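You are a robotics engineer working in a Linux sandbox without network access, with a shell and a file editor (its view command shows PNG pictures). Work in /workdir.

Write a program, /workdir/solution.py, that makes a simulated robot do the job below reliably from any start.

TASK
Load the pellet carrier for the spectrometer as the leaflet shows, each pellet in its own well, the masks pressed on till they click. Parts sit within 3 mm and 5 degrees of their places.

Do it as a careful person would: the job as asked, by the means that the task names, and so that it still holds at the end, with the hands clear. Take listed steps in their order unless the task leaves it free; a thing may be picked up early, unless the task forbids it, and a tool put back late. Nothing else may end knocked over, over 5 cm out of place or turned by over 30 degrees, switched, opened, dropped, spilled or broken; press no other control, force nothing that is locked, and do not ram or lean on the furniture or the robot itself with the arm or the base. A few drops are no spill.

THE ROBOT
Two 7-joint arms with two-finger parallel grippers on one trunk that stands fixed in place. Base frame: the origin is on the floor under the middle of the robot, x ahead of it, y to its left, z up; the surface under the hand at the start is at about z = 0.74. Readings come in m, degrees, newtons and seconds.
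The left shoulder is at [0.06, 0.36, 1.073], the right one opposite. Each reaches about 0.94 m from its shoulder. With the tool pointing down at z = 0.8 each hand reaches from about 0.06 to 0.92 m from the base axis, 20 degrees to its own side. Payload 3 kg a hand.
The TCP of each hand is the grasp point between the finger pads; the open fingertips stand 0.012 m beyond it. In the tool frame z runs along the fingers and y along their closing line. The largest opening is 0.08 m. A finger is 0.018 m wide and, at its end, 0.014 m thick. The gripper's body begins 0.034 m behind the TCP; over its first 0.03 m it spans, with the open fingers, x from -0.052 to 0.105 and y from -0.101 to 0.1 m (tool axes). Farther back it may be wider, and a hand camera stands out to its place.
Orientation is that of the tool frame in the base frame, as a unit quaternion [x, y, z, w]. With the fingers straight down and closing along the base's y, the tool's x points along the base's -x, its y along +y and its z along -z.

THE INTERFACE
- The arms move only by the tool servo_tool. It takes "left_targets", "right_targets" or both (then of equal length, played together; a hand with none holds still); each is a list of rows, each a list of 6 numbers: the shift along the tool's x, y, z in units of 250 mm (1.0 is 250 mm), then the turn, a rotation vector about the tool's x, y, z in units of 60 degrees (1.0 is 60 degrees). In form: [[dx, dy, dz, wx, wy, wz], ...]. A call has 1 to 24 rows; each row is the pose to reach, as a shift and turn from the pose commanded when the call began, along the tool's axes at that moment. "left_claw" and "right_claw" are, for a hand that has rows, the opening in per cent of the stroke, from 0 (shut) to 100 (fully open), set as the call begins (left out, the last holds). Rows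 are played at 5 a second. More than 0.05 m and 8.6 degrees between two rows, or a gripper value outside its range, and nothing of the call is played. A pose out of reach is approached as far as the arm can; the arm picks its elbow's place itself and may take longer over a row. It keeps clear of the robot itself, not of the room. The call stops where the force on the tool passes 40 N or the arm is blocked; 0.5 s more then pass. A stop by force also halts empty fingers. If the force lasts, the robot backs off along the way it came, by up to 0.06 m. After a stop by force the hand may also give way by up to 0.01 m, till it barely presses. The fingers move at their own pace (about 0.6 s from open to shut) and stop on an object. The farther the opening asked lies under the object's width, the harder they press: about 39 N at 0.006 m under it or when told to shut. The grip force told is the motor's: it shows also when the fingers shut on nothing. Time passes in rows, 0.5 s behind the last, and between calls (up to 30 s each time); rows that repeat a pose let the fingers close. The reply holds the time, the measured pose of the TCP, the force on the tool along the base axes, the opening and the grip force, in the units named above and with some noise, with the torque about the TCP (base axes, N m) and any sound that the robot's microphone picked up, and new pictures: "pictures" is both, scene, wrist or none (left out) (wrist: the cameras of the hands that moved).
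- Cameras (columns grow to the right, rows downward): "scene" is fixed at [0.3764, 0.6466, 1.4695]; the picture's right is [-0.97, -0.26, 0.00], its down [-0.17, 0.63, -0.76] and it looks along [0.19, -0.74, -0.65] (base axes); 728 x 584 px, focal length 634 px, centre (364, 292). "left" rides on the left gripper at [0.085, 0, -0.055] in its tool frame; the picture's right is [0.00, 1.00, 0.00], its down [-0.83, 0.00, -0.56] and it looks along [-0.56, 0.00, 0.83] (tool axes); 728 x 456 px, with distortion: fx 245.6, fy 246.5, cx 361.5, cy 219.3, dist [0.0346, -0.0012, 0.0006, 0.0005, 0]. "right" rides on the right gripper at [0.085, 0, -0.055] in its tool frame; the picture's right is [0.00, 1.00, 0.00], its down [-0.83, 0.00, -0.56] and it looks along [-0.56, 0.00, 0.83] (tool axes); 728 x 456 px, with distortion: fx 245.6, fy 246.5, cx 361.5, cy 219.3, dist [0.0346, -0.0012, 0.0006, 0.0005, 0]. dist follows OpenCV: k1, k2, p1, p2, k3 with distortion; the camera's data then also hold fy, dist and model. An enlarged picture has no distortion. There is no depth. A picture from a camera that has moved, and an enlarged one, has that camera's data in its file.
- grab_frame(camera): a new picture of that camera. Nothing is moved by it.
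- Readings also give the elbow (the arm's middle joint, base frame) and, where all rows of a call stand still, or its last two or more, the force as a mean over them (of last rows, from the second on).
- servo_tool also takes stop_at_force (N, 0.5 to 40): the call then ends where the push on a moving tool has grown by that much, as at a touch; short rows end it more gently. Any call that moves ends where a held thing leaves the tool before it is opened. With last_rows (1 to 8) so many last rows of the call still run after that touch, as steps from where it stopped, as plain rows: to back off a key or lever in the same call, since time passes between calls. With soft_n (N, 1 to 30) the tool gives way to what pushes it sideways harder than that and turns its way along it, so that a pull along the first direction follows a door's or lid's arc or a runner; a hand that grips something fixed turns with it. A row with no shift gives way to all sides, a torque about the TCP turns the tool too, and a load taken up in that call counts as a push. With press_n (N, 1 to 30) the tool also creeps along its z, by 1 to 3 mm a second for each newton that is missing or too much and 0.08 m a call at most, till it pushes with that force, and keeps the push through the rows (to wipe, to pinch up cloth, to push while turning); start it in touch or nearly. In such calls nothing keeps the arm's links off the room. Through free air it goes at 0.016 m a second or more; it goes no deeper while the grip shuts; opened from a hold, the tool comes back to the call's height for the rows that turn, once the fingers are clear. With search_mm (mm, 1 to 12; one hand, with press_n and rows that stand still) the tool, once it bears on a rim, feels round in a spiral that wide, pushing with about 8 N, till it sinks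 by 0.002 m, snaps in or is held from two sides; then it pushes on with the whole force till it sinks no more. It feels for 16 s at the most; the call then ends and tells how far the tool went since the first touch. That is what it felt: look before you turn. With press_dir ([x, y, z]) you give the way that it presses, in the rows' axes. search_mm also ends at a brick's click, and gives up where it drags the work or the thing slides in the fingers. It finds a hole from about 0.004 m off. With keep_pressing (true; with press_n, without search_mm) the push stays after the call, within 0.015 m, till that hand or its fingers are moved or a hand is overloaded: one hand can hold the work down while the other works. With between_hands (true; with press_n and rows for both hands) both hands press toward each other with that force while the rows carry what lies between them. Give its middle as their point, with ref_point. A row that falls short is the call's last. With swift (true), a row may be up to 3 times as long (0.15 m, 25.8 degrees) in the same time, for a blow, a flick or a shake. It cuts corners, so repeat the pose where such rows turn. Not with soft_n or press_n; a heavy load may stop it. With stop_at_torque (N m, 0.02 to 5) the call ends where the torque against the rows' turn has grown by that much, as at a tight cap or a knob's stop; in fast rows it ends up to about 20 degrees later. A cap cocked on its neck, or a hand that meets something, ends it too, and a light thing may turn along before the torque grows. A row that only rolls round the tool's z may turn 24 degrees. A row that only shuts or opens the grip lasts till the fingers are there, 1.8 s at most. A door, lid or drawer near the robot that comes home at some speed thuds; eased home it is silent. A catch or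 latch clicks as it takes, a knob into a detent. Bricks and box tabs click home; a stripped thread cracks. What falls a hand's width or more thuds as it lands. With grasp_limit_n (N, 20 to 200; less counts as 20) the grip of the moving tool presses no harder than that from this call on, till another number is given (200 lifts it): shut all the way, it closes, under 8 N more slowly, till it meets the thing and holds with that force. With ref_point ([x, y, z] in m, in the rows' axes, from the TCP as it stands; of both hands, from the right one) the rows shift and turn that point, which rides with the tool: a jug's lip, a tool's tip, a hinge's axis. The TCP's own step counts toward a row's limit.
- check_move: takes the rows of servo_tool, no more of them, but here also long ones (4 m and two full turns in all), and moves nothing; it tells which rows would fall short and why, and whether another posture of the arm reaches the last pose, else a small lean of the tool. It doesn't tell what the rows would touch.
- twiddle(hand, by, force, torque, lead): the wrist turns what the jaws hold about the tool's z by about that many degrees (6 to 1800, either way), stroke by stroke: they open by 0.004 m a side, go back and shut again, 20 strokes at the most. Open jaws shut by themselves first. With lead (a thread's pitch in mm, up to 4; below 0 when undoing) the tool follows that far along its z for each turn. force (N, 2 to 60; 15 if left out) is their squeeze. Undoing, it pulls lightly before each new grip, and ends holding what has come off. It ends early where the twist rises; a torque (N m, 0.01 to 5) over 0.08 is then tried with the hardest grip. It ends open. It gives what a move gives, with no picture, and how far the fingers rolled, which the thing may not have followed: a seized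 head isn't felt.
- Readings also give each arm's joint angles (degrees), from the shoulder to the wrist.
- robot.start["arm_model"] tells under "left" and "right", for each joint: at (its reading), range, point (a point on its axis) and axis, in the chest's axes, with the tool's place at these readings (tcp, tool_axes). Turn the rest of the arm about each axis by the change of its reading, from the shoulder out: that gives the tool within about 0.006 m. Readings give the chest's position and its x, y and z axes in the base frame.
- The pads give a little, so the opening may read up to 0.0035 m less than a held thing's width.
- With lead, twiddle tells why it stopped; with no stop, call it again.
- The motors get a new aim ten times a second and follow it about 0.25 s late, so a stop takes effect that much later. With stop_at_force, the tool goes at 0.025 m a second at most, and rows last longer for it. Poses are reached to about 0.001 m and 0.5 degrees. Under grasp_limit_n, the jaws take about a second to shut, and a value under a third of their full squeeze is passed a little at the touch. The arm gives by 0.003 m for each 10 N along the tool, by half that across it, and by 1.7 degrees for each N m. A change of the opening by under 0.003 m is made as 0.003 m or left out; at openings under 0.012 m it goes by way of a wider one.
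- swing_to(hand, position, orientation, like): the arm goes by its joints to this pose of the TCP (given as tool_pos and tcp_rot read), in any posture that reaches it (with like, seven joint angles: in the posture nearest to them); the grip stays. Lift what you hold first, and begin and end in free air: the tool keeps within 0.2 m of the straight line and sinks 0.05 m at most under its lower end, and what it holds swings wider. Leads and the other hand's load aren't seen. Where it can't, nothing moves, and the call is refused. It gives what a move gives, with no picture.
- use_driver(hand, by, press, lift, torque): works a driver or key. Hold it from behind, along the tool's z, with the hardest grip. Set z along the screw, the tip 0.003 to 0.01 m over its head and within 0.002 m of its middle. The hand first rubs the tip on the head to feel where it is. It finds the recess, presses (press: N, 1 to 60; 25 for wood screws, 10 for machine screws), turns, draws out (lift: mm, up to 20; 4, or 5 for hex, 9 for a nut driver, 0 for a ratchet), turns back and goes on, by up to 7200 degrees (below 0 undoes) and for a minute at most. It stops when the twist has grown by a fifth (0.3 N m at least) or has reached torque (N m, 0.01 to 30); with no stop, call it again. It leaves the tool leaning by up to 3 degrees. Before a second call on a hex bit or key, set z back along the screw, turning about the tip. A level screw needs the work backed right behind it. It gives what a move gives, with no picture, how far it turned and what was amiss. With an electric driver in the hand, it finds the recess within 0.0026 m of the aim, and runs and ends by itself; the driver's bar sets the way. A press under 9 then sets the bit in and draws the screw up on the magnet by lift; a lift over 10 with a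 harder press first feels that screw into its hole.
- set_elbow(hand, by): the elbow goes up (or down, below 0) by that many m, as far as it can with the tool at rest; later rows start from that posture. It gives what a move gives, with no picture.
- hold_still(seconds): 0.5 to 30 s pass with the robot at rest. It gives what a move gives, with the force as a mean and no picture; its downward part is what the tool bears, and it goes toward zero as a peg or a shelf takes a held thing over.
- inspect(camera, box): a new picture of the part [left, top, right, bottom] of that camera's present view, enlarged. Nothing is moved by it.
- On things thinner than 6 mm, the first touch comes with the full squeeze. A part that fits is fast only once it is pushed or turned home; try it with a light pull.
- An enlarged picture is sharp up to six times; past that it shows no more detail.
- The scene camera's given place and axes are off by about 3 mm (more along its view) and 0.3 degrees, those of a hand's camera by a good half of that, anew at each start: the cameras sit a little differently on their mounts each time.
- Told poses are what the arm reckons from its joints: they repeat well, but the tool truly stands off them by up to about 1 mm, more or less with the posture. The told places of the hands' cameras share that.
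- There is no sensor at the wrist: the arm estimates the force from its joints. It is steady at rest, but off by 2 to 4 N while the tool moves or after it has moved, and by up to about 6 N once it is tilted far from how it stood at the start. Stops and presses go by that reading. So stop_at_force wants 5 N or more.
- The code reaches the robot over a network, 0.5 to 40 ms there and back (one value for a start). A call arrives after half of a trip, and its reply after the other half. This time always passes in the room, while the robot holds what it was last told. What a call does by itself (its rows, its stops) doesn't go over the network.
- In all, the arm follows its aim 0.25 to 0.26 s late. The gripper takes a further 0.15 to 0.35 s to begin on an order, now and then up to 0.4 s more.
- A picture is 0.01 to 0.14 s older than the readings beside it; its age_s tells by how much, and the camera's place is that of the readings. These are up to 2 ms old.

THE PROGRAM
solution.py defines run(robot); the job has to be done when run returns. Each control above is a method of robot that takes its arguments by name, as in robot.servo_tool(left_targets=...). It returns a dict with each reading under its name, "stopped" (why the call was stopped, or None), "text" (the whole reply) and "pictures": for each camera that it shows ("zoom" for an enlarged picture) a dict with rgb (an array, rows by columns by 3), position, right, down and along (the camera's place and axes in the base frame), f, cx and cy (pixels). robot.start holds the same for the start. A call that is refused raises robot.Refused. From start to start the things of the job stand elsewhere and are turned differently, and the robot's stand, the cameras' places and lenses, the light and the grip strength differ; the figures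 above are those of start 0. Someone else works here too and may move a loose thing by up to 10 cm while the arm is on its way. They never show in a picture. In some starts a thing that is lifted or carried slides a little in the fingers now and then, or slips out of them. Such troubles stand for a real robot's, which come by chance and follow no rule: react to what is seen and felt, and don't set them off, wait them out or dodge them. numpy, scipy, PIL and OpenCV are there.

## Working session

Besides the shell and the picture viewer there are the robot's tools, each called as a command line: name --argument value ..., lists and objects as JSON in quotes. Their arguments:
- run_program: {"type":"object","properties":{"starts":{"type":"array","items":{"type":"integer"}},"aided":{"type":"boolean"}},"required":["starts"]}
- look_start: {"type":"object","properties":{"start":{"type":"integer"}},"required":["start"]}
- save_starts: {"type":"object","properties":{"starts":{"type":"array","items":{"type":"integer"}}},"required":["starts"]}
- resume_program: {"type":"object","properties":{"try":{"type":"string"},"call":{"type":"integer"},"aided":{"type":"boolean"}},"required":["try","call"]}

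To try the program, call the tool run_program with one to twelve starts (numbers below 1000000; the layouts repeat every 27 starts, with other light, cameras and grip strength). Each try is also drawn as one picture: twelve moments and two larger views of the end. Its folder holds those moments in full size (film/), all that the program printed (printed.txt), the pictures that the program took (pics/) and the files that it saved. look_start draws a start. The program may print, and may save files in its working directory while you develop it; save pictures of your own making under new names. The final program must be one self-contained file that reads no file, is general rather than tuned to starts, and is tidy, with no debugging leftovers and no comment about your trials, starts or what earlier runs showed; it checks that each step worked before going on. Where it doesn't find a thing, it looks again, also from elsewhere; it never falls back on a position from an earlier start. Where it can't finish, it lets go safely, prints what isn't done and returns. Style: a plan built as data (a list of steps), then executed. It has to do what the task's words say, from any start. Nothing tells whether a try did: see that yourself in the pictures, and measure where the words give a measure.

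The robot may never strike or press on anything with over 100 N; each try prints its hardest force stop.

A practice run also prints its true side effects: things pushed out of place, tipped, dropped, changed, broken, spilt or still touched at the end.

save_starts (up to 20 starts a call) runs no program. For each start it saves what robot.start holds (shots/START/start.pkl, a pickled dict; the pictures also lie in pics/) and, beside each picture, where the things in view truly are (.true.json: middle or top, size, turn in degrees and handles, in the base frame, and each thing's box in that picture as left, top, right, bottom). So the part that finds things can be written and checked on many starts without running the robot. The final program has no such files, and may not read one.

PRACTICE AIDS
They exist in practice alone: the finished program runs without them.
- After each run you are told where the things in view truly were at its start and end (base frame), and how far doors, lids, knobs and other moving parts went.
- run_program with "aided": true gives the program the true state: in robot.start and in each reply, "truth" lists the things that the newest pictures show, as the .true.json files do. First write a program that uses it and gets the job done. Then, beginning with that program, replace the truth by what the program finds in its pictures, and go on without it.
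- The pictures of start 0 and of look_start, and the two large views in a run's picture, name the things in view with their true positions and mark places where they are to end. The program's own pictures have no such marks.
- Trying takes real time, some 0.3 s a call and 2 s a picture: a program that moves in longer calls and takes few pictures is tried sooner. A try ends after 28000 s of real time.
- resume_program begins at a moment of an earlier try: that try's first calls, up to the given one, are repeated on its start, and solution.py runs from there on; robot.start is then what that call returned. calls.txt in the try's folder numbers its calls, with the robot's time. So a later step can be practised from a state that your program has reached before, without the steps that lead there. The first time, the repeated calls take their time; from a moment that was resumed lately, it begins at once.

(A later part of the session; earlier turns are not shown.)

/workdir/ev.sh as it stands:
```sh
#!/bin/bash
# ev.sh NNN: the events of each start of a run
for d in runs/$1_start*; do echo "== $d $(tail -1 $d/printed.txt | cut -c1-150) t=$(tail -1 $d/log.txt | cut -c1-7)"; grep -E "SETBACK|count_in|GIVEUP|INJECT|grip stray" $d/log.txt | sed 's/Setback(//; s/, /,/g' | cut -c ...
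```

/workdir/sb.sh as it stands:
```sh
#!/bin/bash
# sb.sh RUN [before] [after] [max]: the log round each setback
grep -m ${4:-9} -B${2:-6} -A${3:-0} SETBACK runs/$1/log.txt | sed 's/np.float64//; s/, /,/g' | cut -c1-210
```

```bash
cd /workdir; ./ev.sh 014 | grep -v "has slipped" | cut -c1-125; grep -B4 -A6 "passed\|40 N" runs/014_start8/log.txt | cut -c1-220 | head -30; ./sb.sh 014_start3 16 0 9 | grep -B16 "did not go" | cut -c1-170
```

```text
== runs/014_start3 The carrier is loaded. t=1423.1 
 127.6 INJECT holder in well 2 [14.4,6.5,0.0]
 183.2 c105 count_in holder [606.9,46.8,36.2] lean 0 sup 0.53
 183.2 c105 grip stray holder [606.9,46.9,21.2] lean 0 left yaw -115 tilt 0 aside 0 raised 0.0000 risk 0.1
 296.7 INJECT holder in well 2 [1.4,4.2,0.0]
 355.5 c196 count_in holder [595.4,37.2,24.1] lean 1 sup 0.52
 372.8 INJECT holder in well 3 [-29.7,18.9,0.0]
 428.3 c237 count_in holder [565.4,-10.7,35.1] lean 0 sup 0.51
 428.3 c237 grip stray holder [565.4,-10.7,20.1] lean 0 left yaw -131 tilt 0 aside 0 raised 0.0000 risk 0.1
 581.5 INJECT holder in well 4 [-10.4,-2.5,0.0]
 631.5 c348 count_in holder [594.5,-97.9,23.2] lean 0 sup 0.52
 783.7 INJECT spacer in well 4 [17.9,-40.2,0.0]
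 835.5 c477 count_in spacer [620.5,-134.7,37.6] lean 32 sup 0.66
 835.5 c477 grip stray spacer [617.4,-138.3,30.0] lean 32 left yaw -107 tilt 0 aside -1 raised 0.0000 risk 37.5
1174.2 SETBACK load 'the mask did not go into its place')
== runs/014_start4 The carrier is loaded. t=1262.2 
 125.5 INJECT holder in well 2 [14.4,6.5,0.0]
 180.9 c105 count_in holder [659.9,70.1,36.5] lean 0 sup 0.54
 180.9 c105 grip stray holder [659.9,70.2,21.5] lean 0 left yaw -111 tilt 0 aside 0 raised 0.0000 risk 0.2
 301.7 INJECT holder in well 2 [1.4,4.2,0.0]
 362.1 c202 count_in holder [646.9,63.4,24.3] lean 0 sup 0.55
 379.1 INJECT holder in well 3 [-29.7,18.9,0.0]
 435.1 c245 count_in holder [617.8,14.7,36.4] lean 0 sup 0.53
 435.1 c245 grip stray holder [617.8,14.8,21.4] lean 0 left yaw -127 tilt 0 aside 0 raised 0.0000 risk 0.1
 589.9 INJECT holder in well 4 [-10.4,-2.5,0.0]
 640.0 c358 count_in holder [647.3,-71.9,24.4] lean 1 sup 0.55
 795.5 INJECT spacer in well 4 [17.9,-40.2,0.0]
== runs/014_start7 The carrier is loaded. t=1844.1 
  91.7 SETBACK grip 'the holder is not where it was')
 199.7 INJECT holder in well 2 [14.4,6.5,0.0]
 255.7 c144 count_in holder [659.1,21.4,36.2] lean 0 sup 0.57
 255.7 c144 grip stray holder [659.1,21.6,21.2] lean 0 left yaw -94 tilt 0 aside 0 raised 0.0000 risk 0.3
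 361.9 INJECT holder in well 2 [1.4,4.2,0.0]
 418.1 c235 count_in holder [646.6,13.1,23.9] lean 0 sup 0.55
 449.3 INJECT holder in well 3 [-29.7,18.9,0.0]
 503.7 c282 count_in holder [616.1,-36.1,36.7] lean 0 sup 0.54
 503.7 c282 grip stray holder [616.2,-36.1,21.7] lean 0 left yaw -150 tilt 0 aside 0 raised 0.0000 risk 0.3
 689.7 INJECT holder in well 4 [-22.6,-17.8,0.0]
 740.3 c412 count_in holder [623.3,-142.4,36.8] lean 0 sup 0.51
 740.3 c412 grip stray holder [623.4,-142.5,21.8] lean 0 right yaw 156 tilt 0 aside 0 raised 0.0000 risk 0.5
1001.6 INJECT spacer in well 1 [17.9,-40.2,0.0]
1055.2 c597 count_in spacer [700.5,47.0,18.7] lean 40 sup 0.67
1055.2 c597 grip stray spacer [694.6,47.0,11.9] lean 40 left yaw -181 tilt 0 aside 0 raised 0.0000 risk 21.6
== runs/014_start8 The carrier is loaded. t=1155.7 
 130.6 INJECT holder in well 2 [14.4,6.5,0.0]
 185.7 c105 count_in holder [597.2,162.9,23.2] lean 0 sup 0.54
 203.8 INJECT holder in well 3 [1.4,4.2,0.0]
 260.2 c148 count_in holder [597.3,94.9,23.2] lean 1 sup 0.51
 276.9 INJECT holder in well 4 [-29.7,18.9,0.0]
 333.3 c191 count_in holder [568.7,47.1,35.5] lean 1 sup 0.48
 333.3 c191 grip stray holder [568.8,47.0,20.5] lean 1 left yaw -157 tilt 0 aside 0 raised 0.0000 risk 1.5
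 479.0 INJECT holder in well 5 [-10.4,-2.5,0.0]
 537.4 c303 count_in holder [598.0,-41.5,23.1] lean 1 sup 0.54
 705.4 INJECT red pellet in well 1 [17.9,-40.2,0.0]
 761.3 c445 count_in red [619.0,194.4,36.6] lean 34 sup 0.61
 761.3 c445 grip stray pellet [617.3,190.9,30.8] lean 34 left yaw -102 tilt 0 aside -1 raised 0.0000 risk 26.3
1010.4    fit p598 x1 mask sup 0.52 d [0.5, -0.5, 0.4] lean 0.6 at [597.5, 230.8, 60.3]
1014.7    fit p600 x1 mask sup 0.60 d [0.1, 0.4, 0.0] lean 0.2 at [597.2, 231.5, 31.4]
1017.2    c601 l 8 err [0.6, -0.5, -5.8] at [597.2, 231.0, 42.2] F [-4.3, 1.8, 17.6] gap 51.2 
1019.4    c602 l 8 err [0.1, -0.3, -1.8] at [597.3, 230.7, 40.4] F [-5.4, 2.8, 24.0] gap 51.2 {'heard': 'snap'}
1021.3    c603 l 2 err [-0.6, 0.2, -6.9] at [596.7, 230.9, 33.5] F [1.4, 0.6, 2.2] gap 62.2 {'stopped': 'stopped in row 2 (left hand): the force on the tool passed its limit a', 'stops so far': '1, the hardest at 40 N'}
1022.0    c604 l 1 err [0.0, 0.0, 0.1] at [596.7, 230.9, 33.6] F [1.6, 0.4, 1.5] gap 62.2 {'stops so far': '1, the hardest at 40 N'}
1023.3    c605 l 4 err [-0.1, 0.3, -0.5] at [596.6, 231.2, 89.5] F [2.2, 0.1, 0.4] gap 62.2 {'stops so far': '1, the hardest at 40 N'}
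1024.3    c606 l 2 err [0.4, -0.4, -0.2] at [597.4, 195.8, 89.8] F [1.0, 0.0, -0.4] gap 62.2 {'stops so far': '1, the hardest at 40 N'}
1024.3    go l [0.6, 0.2, 0.83] -90 0 q [-3, 26, 19, 124, -16, 32, -62]
1024.3    fit p607 x1 mask sup 0.64 d [0.8, -0.4, -2.5] lean 0.3 at [597.7, 230.8, 28.5]
1024.3 c607 finish mask in well 1
1024.3 c607 advance mask in well 2
1024.3 c607 grip mask mask [718.7, -81.5, 0.0] lean 0 right yaw 108 tilt 0 aside 0 raised 0.0000 risk 0.1
1029.1    c608 l 13 err [-1.5, -0.2, -1.5] at [538.5, 459.8, 288.5] F [1.5, 2.7, 1.1] gap 80.0 {'stops so far': '1, the hardest at 40 N'}
1034.9    c610 r 18 err [0.3, 0.6, 0.0] at [719.0, -80.9, 90.0] F [-0.6, 0.0, -0.4] gap 68.0 {'stops so far': '1, the hardest at 40 N'}
1034.9    go r [0.72, -0.08, 0.83] 108 0 q [6, 49, 22, 84, -21, 51, -73]
1034.9    fit p611 x1 mask sup 0.66 d [0.1, -0.8, -0.9] lean 0.0 at [718.8, -82.4, -0.9]
1039.0    c612 r 17 err [0.2, -0.0, -0.3] at [719.0, -82.4, 14.8] F [-2.1, -0.4, 1.5] gap 68.0 {'stops so far': '1, the hardest at 40 N'}
1039.0    fit p613 x1 mask sup 0.58 d [-0.3, 0.2, 0.1] lean 0.0 at [718.5, -82.1, -0.8]
1040.7    c614 r 2 err [-0.1, -0.6, -0.1] at [718.9, -83.0, 14.7] F [-2.0, -1.0, 0.1] gap 51.0 {'stops so far': '1, the hardest at 40 N'}
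1041.4    c615 r 1 err [0.0, 0.0, 0.0] at [718.9, -83.0, 14.7] F [-2.2, -1.0, 0.1] gap 51.0 {'stops so far': '1, the hardest at 40 N'}
1042.9    c616 r 5 err [0.1, 0.3, 0.5] at [719.0, -82.7, 90.5] F [-1.5, -1.4, -0.5] gap 51.0 {'stops so far': '1, the hardest at 40 N'}
1042.9 c616 load mask in well 2 right 90
1045.3    c617 r 9 err [-0.1, 0.3, -0.7] at [596.7, 197.3, 89.3] F [-0.3, -1.2, -0.8] gap 51.0 {'stops so far': '1, the hardest at 40 N'}
1045.3    go r [0.6, 0.2, 0.83] 90 0 q [34, 61, 19, 61, -19, 61, -36]
1045.3    fit p618 x1 pellet sup 0.63 d [0.1, -0.3, -0.4] lean 0.0 at [597.1, 161.7, 30.6]
1045.3    fit p618 x1 holder sup 0.57 d [0.5, -0.0, 0.5] lean 0.0 at [597.6, 161.7, 9.5]
1048.3    c619 r 11 err [0.9, 0.3, 0.5] at [598.5, 161.0, 76.0] F [-1.1, -1.6, -1.2] gap 51.0 {'stops so far': '1, the hardest at 40 N'}
1048.3    fit p620 x1 mask sup 0.49 d [0.6, -0.7, -0.0] lean 0.4 at [599.1, 161.3, 60.5]
1052.7    c621 r 17 err [-0.2, 0.2, 0.4] at [596.8, 161.6, 46.9] F [-1.6, -0.6, 0.5] gap 51.0 {'stops so far': '1, the hardest at 40 N'}
1145.5    go l [0.46,-0.22,0.83] -140 0 q [31,50,30,87,-29,50,-70]
1145.5    fit p662 x1 mask sup 0.63 d [1.2,-0.8,-0.3] lean 0.0 at [465.2,-221.7,-0.3]
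1149.7    fit p664 x1 mask sup 0.56 d [0.0,0.2,0.0] lean 0.0 at [465.3,-221.6,-0.2]
1153.8 c667 load mask in well 1 left -90
1156.1    go l [0.6,0.07,0.83] -90 0 q [8,33,21,113,-19,37,-50]
1156.1    fit p669 x1 pellet sup 0.63 d [-0.3,0.6,-0.5] lean 0.0 at [595.6,105.9,30.5]
1156.1    fit p669 x1 holder sup 0.54 d [0.4,0.2,0.4] lean 0.0 at [596.0,106.1,9.4]
1159.2    fit p671 x1 mask sup 0.48 d [0.1,-1.1,-0.5] lean 0.6 at [595.4,104.6,59.5]
1163.1    c672 l 16 err [0.8,-0.2,7.1] at [596.7,107.3,53.6] F [-0.5,-4.8,0.2] gap 51.2 {'stopped': 'stopped in row 15 (left hand): the force on the tool changed by as mu
1163.1    fit p673 x1 mask sup 0.55 d [-0.1,0.4,0.5] lean 0.6 at [596.8,106.4,38.6]
1165.6    go l [0.6,0.07,0.83] -90 0 q [8,33,21,114,-19,37,-50]
1165.6    fit p676 x1 pellet sup 0.62 d [-0.3,-0.0,-0.5] lean 0.0 at [595.7,106.1,30.5]
1165.6    fit p676 x1 holder sup 0.54 d [0.4,0.2,0.4] lean 0.0 at [596.1,106.3,9.4]
1168.6    fit p678 x1 mask sup 0.52 d [0.1,0.2,0.0] lean 0.2 at [596.6,108.2,60.1]
1172.6    c679 l 17 err [0.5,-0.8,7.3] at [596.5,106.1,53.3] F [0.2,-2.9,0.6] gap 51.2 {'stopped': 'stopped in row 15 (left hand): the force on the tool changed by as muc
1172.6    fit p680 x1 mask sup 0.55 d [0.1,-0.6,-0.4] lean 0.6 at [596.8,104.9,37.8]
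1174.2 SETBACK load Setback('the mask did not go into its place')
```

```bash
cd /workdir && ls && cat mk.sh && wc -l src/*
```

```text
base.py
cal0.npy
cal1.npy
dbg.py
dev.py
ev.sh
exp1.py
exp2.py
exp3.py
exp4.py
exp5.py
exp6.py
g1.py
g2.py
g3.py
g4.py
g5.py
g6.py
g7.py
g8.py
g9.py
geo.py
mk.sh
mont.py
pics
rows.pkl
runs
sb.sh
shots
solution.py
src
src_v1
start0
t1.py
t10.py
t11.py
t12.py
t13.py
t14.py
t15.py
t2.py
t3.py
t4.py
t5.py
t6.py
t7.py
t8.py
t9.py
truth.py
worlds.pkl
wt.py
x1.py
x2.py
x3.py
#!/bin/bash
# mk.sh [extra dev files]: build solution.py
cd /workdir; cat src/[a-z]_*.py "$@" > solution.py; python -c "import ast;ast.parse(open('solution.py').read())"; python -m pyflakes solution.py 2>/dev/null | head
  122 src/a_head.py
  228 src/b_vision.py
  272 src/c_find.py
  226 src/d_hand.py
  218 src/e_plan.py
  414 src/f_job.py
 1480 total
```

```bash
cd /workdir && cat src/a_head.py src/b_vision.py
```

```text
"""Load the spectrometer's pellet carrier as its leaflet shows.

Five steel holders go into the wells, a spacer ring into each holder, the five
pellets onto the rings and a mask over each pellet, pressed on till it clicks.
Everything is found with the hand cameras. Lengths are in m and angles in
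degrees; heights are counted from the table top.
"""
from collections import Counter
from dataclasses import dataclass, field, replace
from functools import cached_property, partial
from itertools import combinations, islice, permutations, product

import cv2
import numpy as np
from scipy.ndimage import maximum_filter
from scipy.optimize import least_squares
from scipy.spatial.transform import Rotation

MM = 0.001
TABLE_Z = 0.74
UP = np.array([0.0, 0.0, 1.0])
norm = np.linalg.norm


def heading(angle):
    """The level unit vector that points this many degrees left of ahead."""
    return np.array([np.cos(np.radians(angle)), np.sin(np.radians(angle)), 0.0])


def bearing(vector):
    return np.degrees(np.arctan2(vector[1], vector[0]))


def wrapped(angle):
    return (angle + 180) % 360 - 180


def unit(vectors):
    return vectors / norm(vectors, axis=-1, keepdims=True)


def frames(normals):
    """Axes (as columns) whose third ones are these normals."""
    side = unit(np.cross(UP, normals) + [0, 1e-9, 0])
    return np.stack([np.cross(side, normals), side, normals], axis=-1)


def at_height(point, height):
    return np.array([point[0], point[1], TABLE_Z + height])


def apart(a, b):
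    """The level distance between two points."""
    return float(np.hypot(a[0] - b[0], a[1] - b[1]))


class Setback(Exception):
    """Something did not go as planned; the message says what was seen or felt."""


# ---------------------------------------------------------------- the things

class Shape:
    """A turned part. Its section, edges and top face are (radius, height) in mm."""

    def __init__(self, name, section, edges, face):
        self.name = name
        self.edges = np.array(edges) * MM
        self.face = np.array(face) * MM
        self.radius, self.height = np.max(section, axis=0) * MM
        self.section = np.zeros((400, 400), np.uint8)
        cv2.fillPoly(self.section, [np.round(np.array(section) * 10).astype(np.int32)], 1)
        self.section = cv2.erode(self.section, np.ones((5, 5), np.uint8))

    def contains(self, points):
        """Which of these points, in the part's own frame, lie in its material."""
        radius = np.round(np.hypot(points[..., 0], points[..., 1]) * 1e4).astype(int)
        height = np.round(points[..., 2] * 1e4).astype(int)
        return (height > 0) & (self.section[height.clip(0, 399), radius.clip(0, 399)] > 0)


WELL = Shape(
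    "well",
    section=[(0, 0), (38, 0), (38, 21), (27.1, 21), (25.6, 19.5), (25.6, 9), (0, 9)],
    edges=[(27.1, 21), (25.6, 19.5), (25.6, 9)],
    face=(29, 32, 21))
HOLDER = Shape(
    "holder",
    section=[(0, 0), (24.2, 0), (25, 0.8), (25, 21.4), (24.4, 22), (23, 22), (23, 29.4),
             (22.4, 30), (21.2, 30), (20.5, 29.2), (20.5, 4), (0, 4)],
    edges=[(21.2, 30), (22.4, 30), (20.5, 29.2), (22.9, 29.4), (24.9, 21.4), (23, 22), (25, 0.8)],
    face=(21.4, 22.2, 30))
SPACER = Shape(
    "spacer",
    section=[(11.9, 0), (19, 0), (20, 1), (20, 17), (19, 18), (11.9, 18)],
    edges=[(11.9, 18), (19, 18), (20, 17), (20, 1), (11.9, 0)],
    face=(13.5, 17.5, 18))
PELLET = Shape(
    "pellet",
    section=[(0, 0), (19, 0), (20, 1), (20, 13), (19, 14), (0, 14)],
    edges=[(16.4, 14), (19, 14), (20, 13), (20, 1)],
    face=(2, 13, 14))
MASK = Shape(
    "mask",
    section=[(24, 0), (26, 0), (26, 16), (25, 17), (16.1, 17), (15, 15.8), (15, 14.3),
             (23.3, 14.3), (23.3, 1)],
    edges=[(16.1, 17), (25, 17), (26, 16), (15, 15.8), (15, 14.3), (26, 0)],
    face=(17.5, 23.5, 17))
PARTS = (HOLDER, SPACER, PELLET, MASK)

# The height of each shape's foot in a loaded well.
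SEAT = {WELL: 0.0, HOLDER: 9 * MM, SPACER: 13 * MM, PELLET: 31 * MM, MASK: 31 * MM}
WELLS, WELL_PITCH = (1, 2, 3, 4, 5), 68 * MM
GRIP_MIDDLE, GRIP_HEIGHT = 179 * MM, 34 * MM
# The carrier's body and its grip, in mm from the third well: along, across and up.
CARRIER_BOXES = np.array([[(-171, -46, -50), (171, 40, 21)], [(-190, -36, -50), (-168, 32, 34)]]) * MM
LEAFLET_SLANT, LEAFLET_LEAN = 0.30, 30.0

# From well 1, at the blue grip: iron ore, limestone, bauxite, manganese ore, copper ore.
PELLET_ORDER = ("red", "white", "orange", "black", "green")


# -------------------------------------------------------------------- seeing

# The share of an outline that has to lie on edges of the picture for a thing to count as seen.
LEAST_SUPPORT = 0.33
# The share that is asked of a thing whose pose was not known before.
SURE_SUPPORT = 0.42


@dataclass(eq=False)
class Placed:
    """A shape somewhere: the middle of its foot and its axes."""
    shape: Shape
    foot: np.ndarray
    axes: np.ndarray = field(default_factory=lambda: np.eye(3))
    support: float = 0.0
    kind: str = ""

    def contains(self, points):
        return self.shape.contains((points - self.foot) @ self.axes)

    def distance(self, points):
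        """How far these points are from the cylinder that encloses it."""
        local = (points - self.foot) @ self.axes
        beside = np.hypot(local[..., 0], local[..., 1]) - self.shape.radius
        over = np.abs(local[..., 2] - self.shape.height / 2) - self.shape.height / 2
        return np.hypot(beside.clip(0), over.clip(0)) + np.maximum(beside, over).clip(None, 0)

    @property
    def middle(self):
        return self.foot + self.shape.height / 2 * self.axes[:, 2]

    @property
    def top(self):
        return self.foot + self.shape.height * self.axes[:, 2]

    @property
    def lean(self):
        return float(np.degrees(np.arccos(np.clip(self.axes[2, 2], -1, 1))))


def is_seated(part, seat):
    return apart(part.foot, seat.foot) < 3.5 * MM and abs(part.foot[2] - seat.foot[2]) < 3 * MM and part.lean < 4


def circles(rings, count):
    """Points on (radius, height) rings, and the tangents there."""
    angle = np.linspace(0, 2 * np.pi, count, endpoint=False)
    cos, sin = np.cos(angle), np.sin(angle)
    points = [np.stack([r * cos, r * sin, np.full(count, z)], axis=1) for r, z in rings]
    return np.concatenate(points), np.tile(np.stack([-sin, cos, 0 * cos], axis=1), (len(rings), 1))


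def sample(image, pixels):
    """The image between its pixels; zero outside of it."""
    flat = pixels.reshape(-1, pixels.shape[-2], 2).astype(np.float32)
    values = cv2.remap(image, flat, None, cv2.INTER_LINEAR)
    return values.reshape(pixels.shape[:-1] + image.shape[2:])


def edge_field(rgb, blur):
    """Edge strength (0 to 1, thinned) times the cosine and sine of twice its direction."""
    smooth = cv2.GaussianBlur(np.sqrt(rgb.astype(np.float32) + 8), (0, 0), blur)
    gradient = cv2.Scharr(smooth, -1, 1, 0) / 32 + 1j * cv2.Scharr(smooth, -1, 0, 1) / 32
    doubled = (gradient ** 2).sum(axis=2)
    size = np.sqrt(np.abs(doubled)) + 1e-6
    faint = 3 * np.median(size[rgb.any(axis=2)]) + 0.05 / blur
    around = cv2.getStructuringElement(cv2.MORPH_ELLIPSE, (2 * round(2 * blur) + 1,) * 2)
    doubled /= cv2.dilate(size, around) * (size + faint)
    return np.dstack([doubled.real, doubled.imag]).astype(np.float32)


def colour_name(rgb, table):
    """The name of a colour, judged against the table's grey in the same light."""
    relative = np.float32(rgb / table)
    hue, saturation, value = cv2.cvtColor(relative.reshape(1, 1, 3), cv2.COLOR_RGB2HSV)[0, 0]
    if saturation < 0.3:
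        return "white" if value > 1.05 else "black" if value < 0.8 else "grey"
    for limit, name in ((14, "red"), (35, "orange"), (75, "brass"), (185, "green"), (280, "blue")):
        if hue < limit:
            return name
    return "red"


class View:
    """One picture without distortion, with the place of its camera."""

    def __init__(self, picture, mount=np.zeros(6), hides=None, grey=None):
        self.rgb = np.ascontiguousarray(picture["rgb"])
        self.focal = picture["f"]
        self.centre = np.array([picture["cx"], picture["cy"]]) - 0.5
        self.told = (np.array(picture["position"]),
                     Rotation.from_matrix([picture[k] for k in ("right", "down", "along")]))
        self.hides = hides
        self.grey = grey
        self.fields = {}
        self.remount(mount)

    def remount(self, mount):
        """Correct the told camera by a shift and a turn along its own axes."""
        position, axes = self.told
        self.origin = position + axes.inv().apply(mount[:3])
        self.axes = (Rotation.from_rotvec(mount[3:]) * axes).as_matrix()

    def project(self, points):
        local = (points - self.origin) @ self.axes.T
        return self.centre + self.focal * local[..., :2] / np.maximum(local[..., 2:], 1e-3)

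    def shows(self, points, others=()):
        """Which points are in the picture, with neither a finger nor one of `others` in front."""
        pixels = self.project(points)
        shown = ((pixels > 3) & (pixels < np.array(self.rgb.shape[1::-1]) - 4)).all(axis=-1)
        back = unit(self.origin - points)
        for thing in others:
            rays = points[:, None] + back[:, None] * np.arange(0.5, 70, 0.7)[:, None] * MM
            shown &= ~thing.contains(rays).any(axis=1)
        if self.hides is not None:
            shown &= ~self.hides(points, self.origin)
        return shown

    def edges(self, blur):
        if blur not in self.fields:
            self.fields[blur] = edge_field(self.rgb, blur)
        return self.fields[blur]

    def coarse_blur(self, point):
        """The blur, in pixels, that spreads an edge at this point over about a millimetre."""
        return round(float(np.clip(0.45 * self.focal * MM / norm(point - self.origin), 1.0, 2.5)), 1)

    def outline(self, part, others=(), count=60):
        """The part's edges that this view can see, in the part's own frame."""
        points, tangents = circles(part.shape.edges, count)
        shown = self.shows(part.foot + points @ part.axes.T, (part, *others))
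        return points[shown], tangents[shown]

    def agreement(self, points, tangents, blur):
        """How well the picture has edges that run through these points along these tangents."""
        pixels = self.project(points)
        run = self.project(points + tangents * 0.1 * MM) - pixels
        dx, dy = run[..., 0], run[..., 1]
        seen = sample(self.edges(blur), pixels)
        match = (seen[..., 0] * (dy * dy - dx * dx) - seen[..., 1] * 2 * dx * dy)
        return match / (dx * dx + dy * dy + 1e-12)

    def colours(self, part, inner, outer, height, others=()):
        """The colours on a flat ring round the part's axis, as far as it is in sight."""
        points = circles([(r, height) for r in np.linspace(inner, outer, 4)], 24)[0]
        points = part.foot + points @ part.axes.T
        points = points[self.shows(points, others)]
        return sample(self.rgb, self.project(points)) + 1.0 if len(points) else np.zeros((0, 3))

    def plan_view(self, grid, height):
        """The picture as if seen from straight above, true at this height; black where unseen."""
        pixels = self.project(grid.points(height))
        image = np.maximum(sample(self.rgb, pixels), 1)
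        image[((pixels < 1) | (pixels > np.array(self.rgb.shape[1::-1]) - 2)).any(axis=-1)] = 0
        return image


def fit(views, guess, shift, turn=(0, 0), others=()):
    """Move a guess, within +-shift mm along and +-turn about its axes, onto the pictures' edges."""
    outlines = [(view, *view.outline(guess, others)) for view in views]
    outlines = [outline for outline in outlines if len(outline[1]) >= 25]
    if not outlines:
        return replace(guess, support=0.0)
    pivot = UP * guess.shape.height
    span = np.r_[np.array(shift) * MM, np.radians(turn)]
    grain = np.r_[[MM] * 3, [MM / guess.shape.radius] * 2]
    coarse = views[0].coarse_blur(guess.foot)

    def poses(trials):
        turns = Rotation.from_rotvec(np.c_[trials[:, 3:], np.zeros(len(trials))]).as_matrix()
        axes = guess.axes @ turns
        return guess.foot + (trials[:, :3] + pivot) @ guess.axes.T - axes @ pivot, axes

    def scores(trials, blur, every=1):
        feet, axes = poses(trials)
        turned = axes.transpose(0, 2, 1)
        return np.hstack([view.agreement(feet[:, None] + points[::every] @ turned,
                                         tangents[::every] @ turned, blur)
                          for view, points, tangents in outlines]).mean(axis=1)

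    random = np.random.default_rng(0)
    count = int(np.clip(3 * np.prod(np.maximum(2 * span / grain, 1)), 200, 20000 / len(views) ** 2))
    trials = random.uniform(-span, span, (count, 5))
    kept = trials[np.argsort(-scores(trials, coarse, 3))[:12]]
    for step, blur, keep in ((0.8, coarse, 12), (0.5, coarse, 8), (0.35, 1.0, 6), (0.25, 1.0, 4),
                             (0.15, 1.0, 2), (0.1, 1.0, 1), (0.06, 1.0, 1), (0.04, 1.0, 1)):
        nudges = random.normal(size=(len(kept), 240 // len(kept), 5)) * step * grain
        nudges[:, 0] = 0
        trials = np.clip(kept[:, None] + nudges, -span, span)
        rated = scores(trials.reshape(-1, 5), blur).reshape(trials.shape[:2])
        order = np.argsort(-rated.max(axis=1))[:keep]
        kept = trials[order, rated.argmax(axis=1)[order]]
    feet, axes = poses(kept)
    return replace(guess, foot=feet[0], axes=axes[0], support=float(rated.max()))


class Grid:
    """A patch of the table in cells of 1 mm: rows along x, columns along y."""

    def __init__(self, middle, half_size):
        self.low = np.array(middle[:2]) - half_size
        self.size = tuple(np.round(2 * np.ones(2) * half_size / MM).astype(int))

    def points(self, height):
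        cells = np.indices(self.size).transpose(1, 2, 0)
        return np.dstack([self.low + cells * MM, np.full(self.size, TABLE_Z + height)])

    def place(self, cell, height=0.0):
        return at_height(self.low + np.array(cell) * MM, height)


def sightings(view, grid, shape, least, seat=0.0):
    """The places in the grid where the view has rings like the shape's top edges."""
    image = view.plan_view(grid, seat + shape.height)
    seen = cv2.erode(image[..., 0].clip(0, 1), np.ones((9, 9), np.uint8))
    if not seen.any():
        return []
    edges = edge_field(image, 1.0) * seen[..., None]
    radii = shape.edges[shape.edges[:, 1] > shape.height - 2 * MM, 0] / MM
    row, column = np.mgrid[-32:33, -32:33]
    weight = sum(np.exp(-(np.hypot(row, column) - r) ** 2) for r in radii)
    kernel = weight / weight.sum() * np.exp(2j * np.arctan2(row, column))
    score = cv2.filter2D(edges[..., 0], -1, kernel.real) + cv2.filter2D(edges[..., 1], -1, kernel.imag)
    cells = np.argwhere((score == maximum_filter(score, 25)) & (score > least))
    return [Placed(shape, grid.place(cell, seat), support=float(score[tuple(cell)])) for cell in cells]
```

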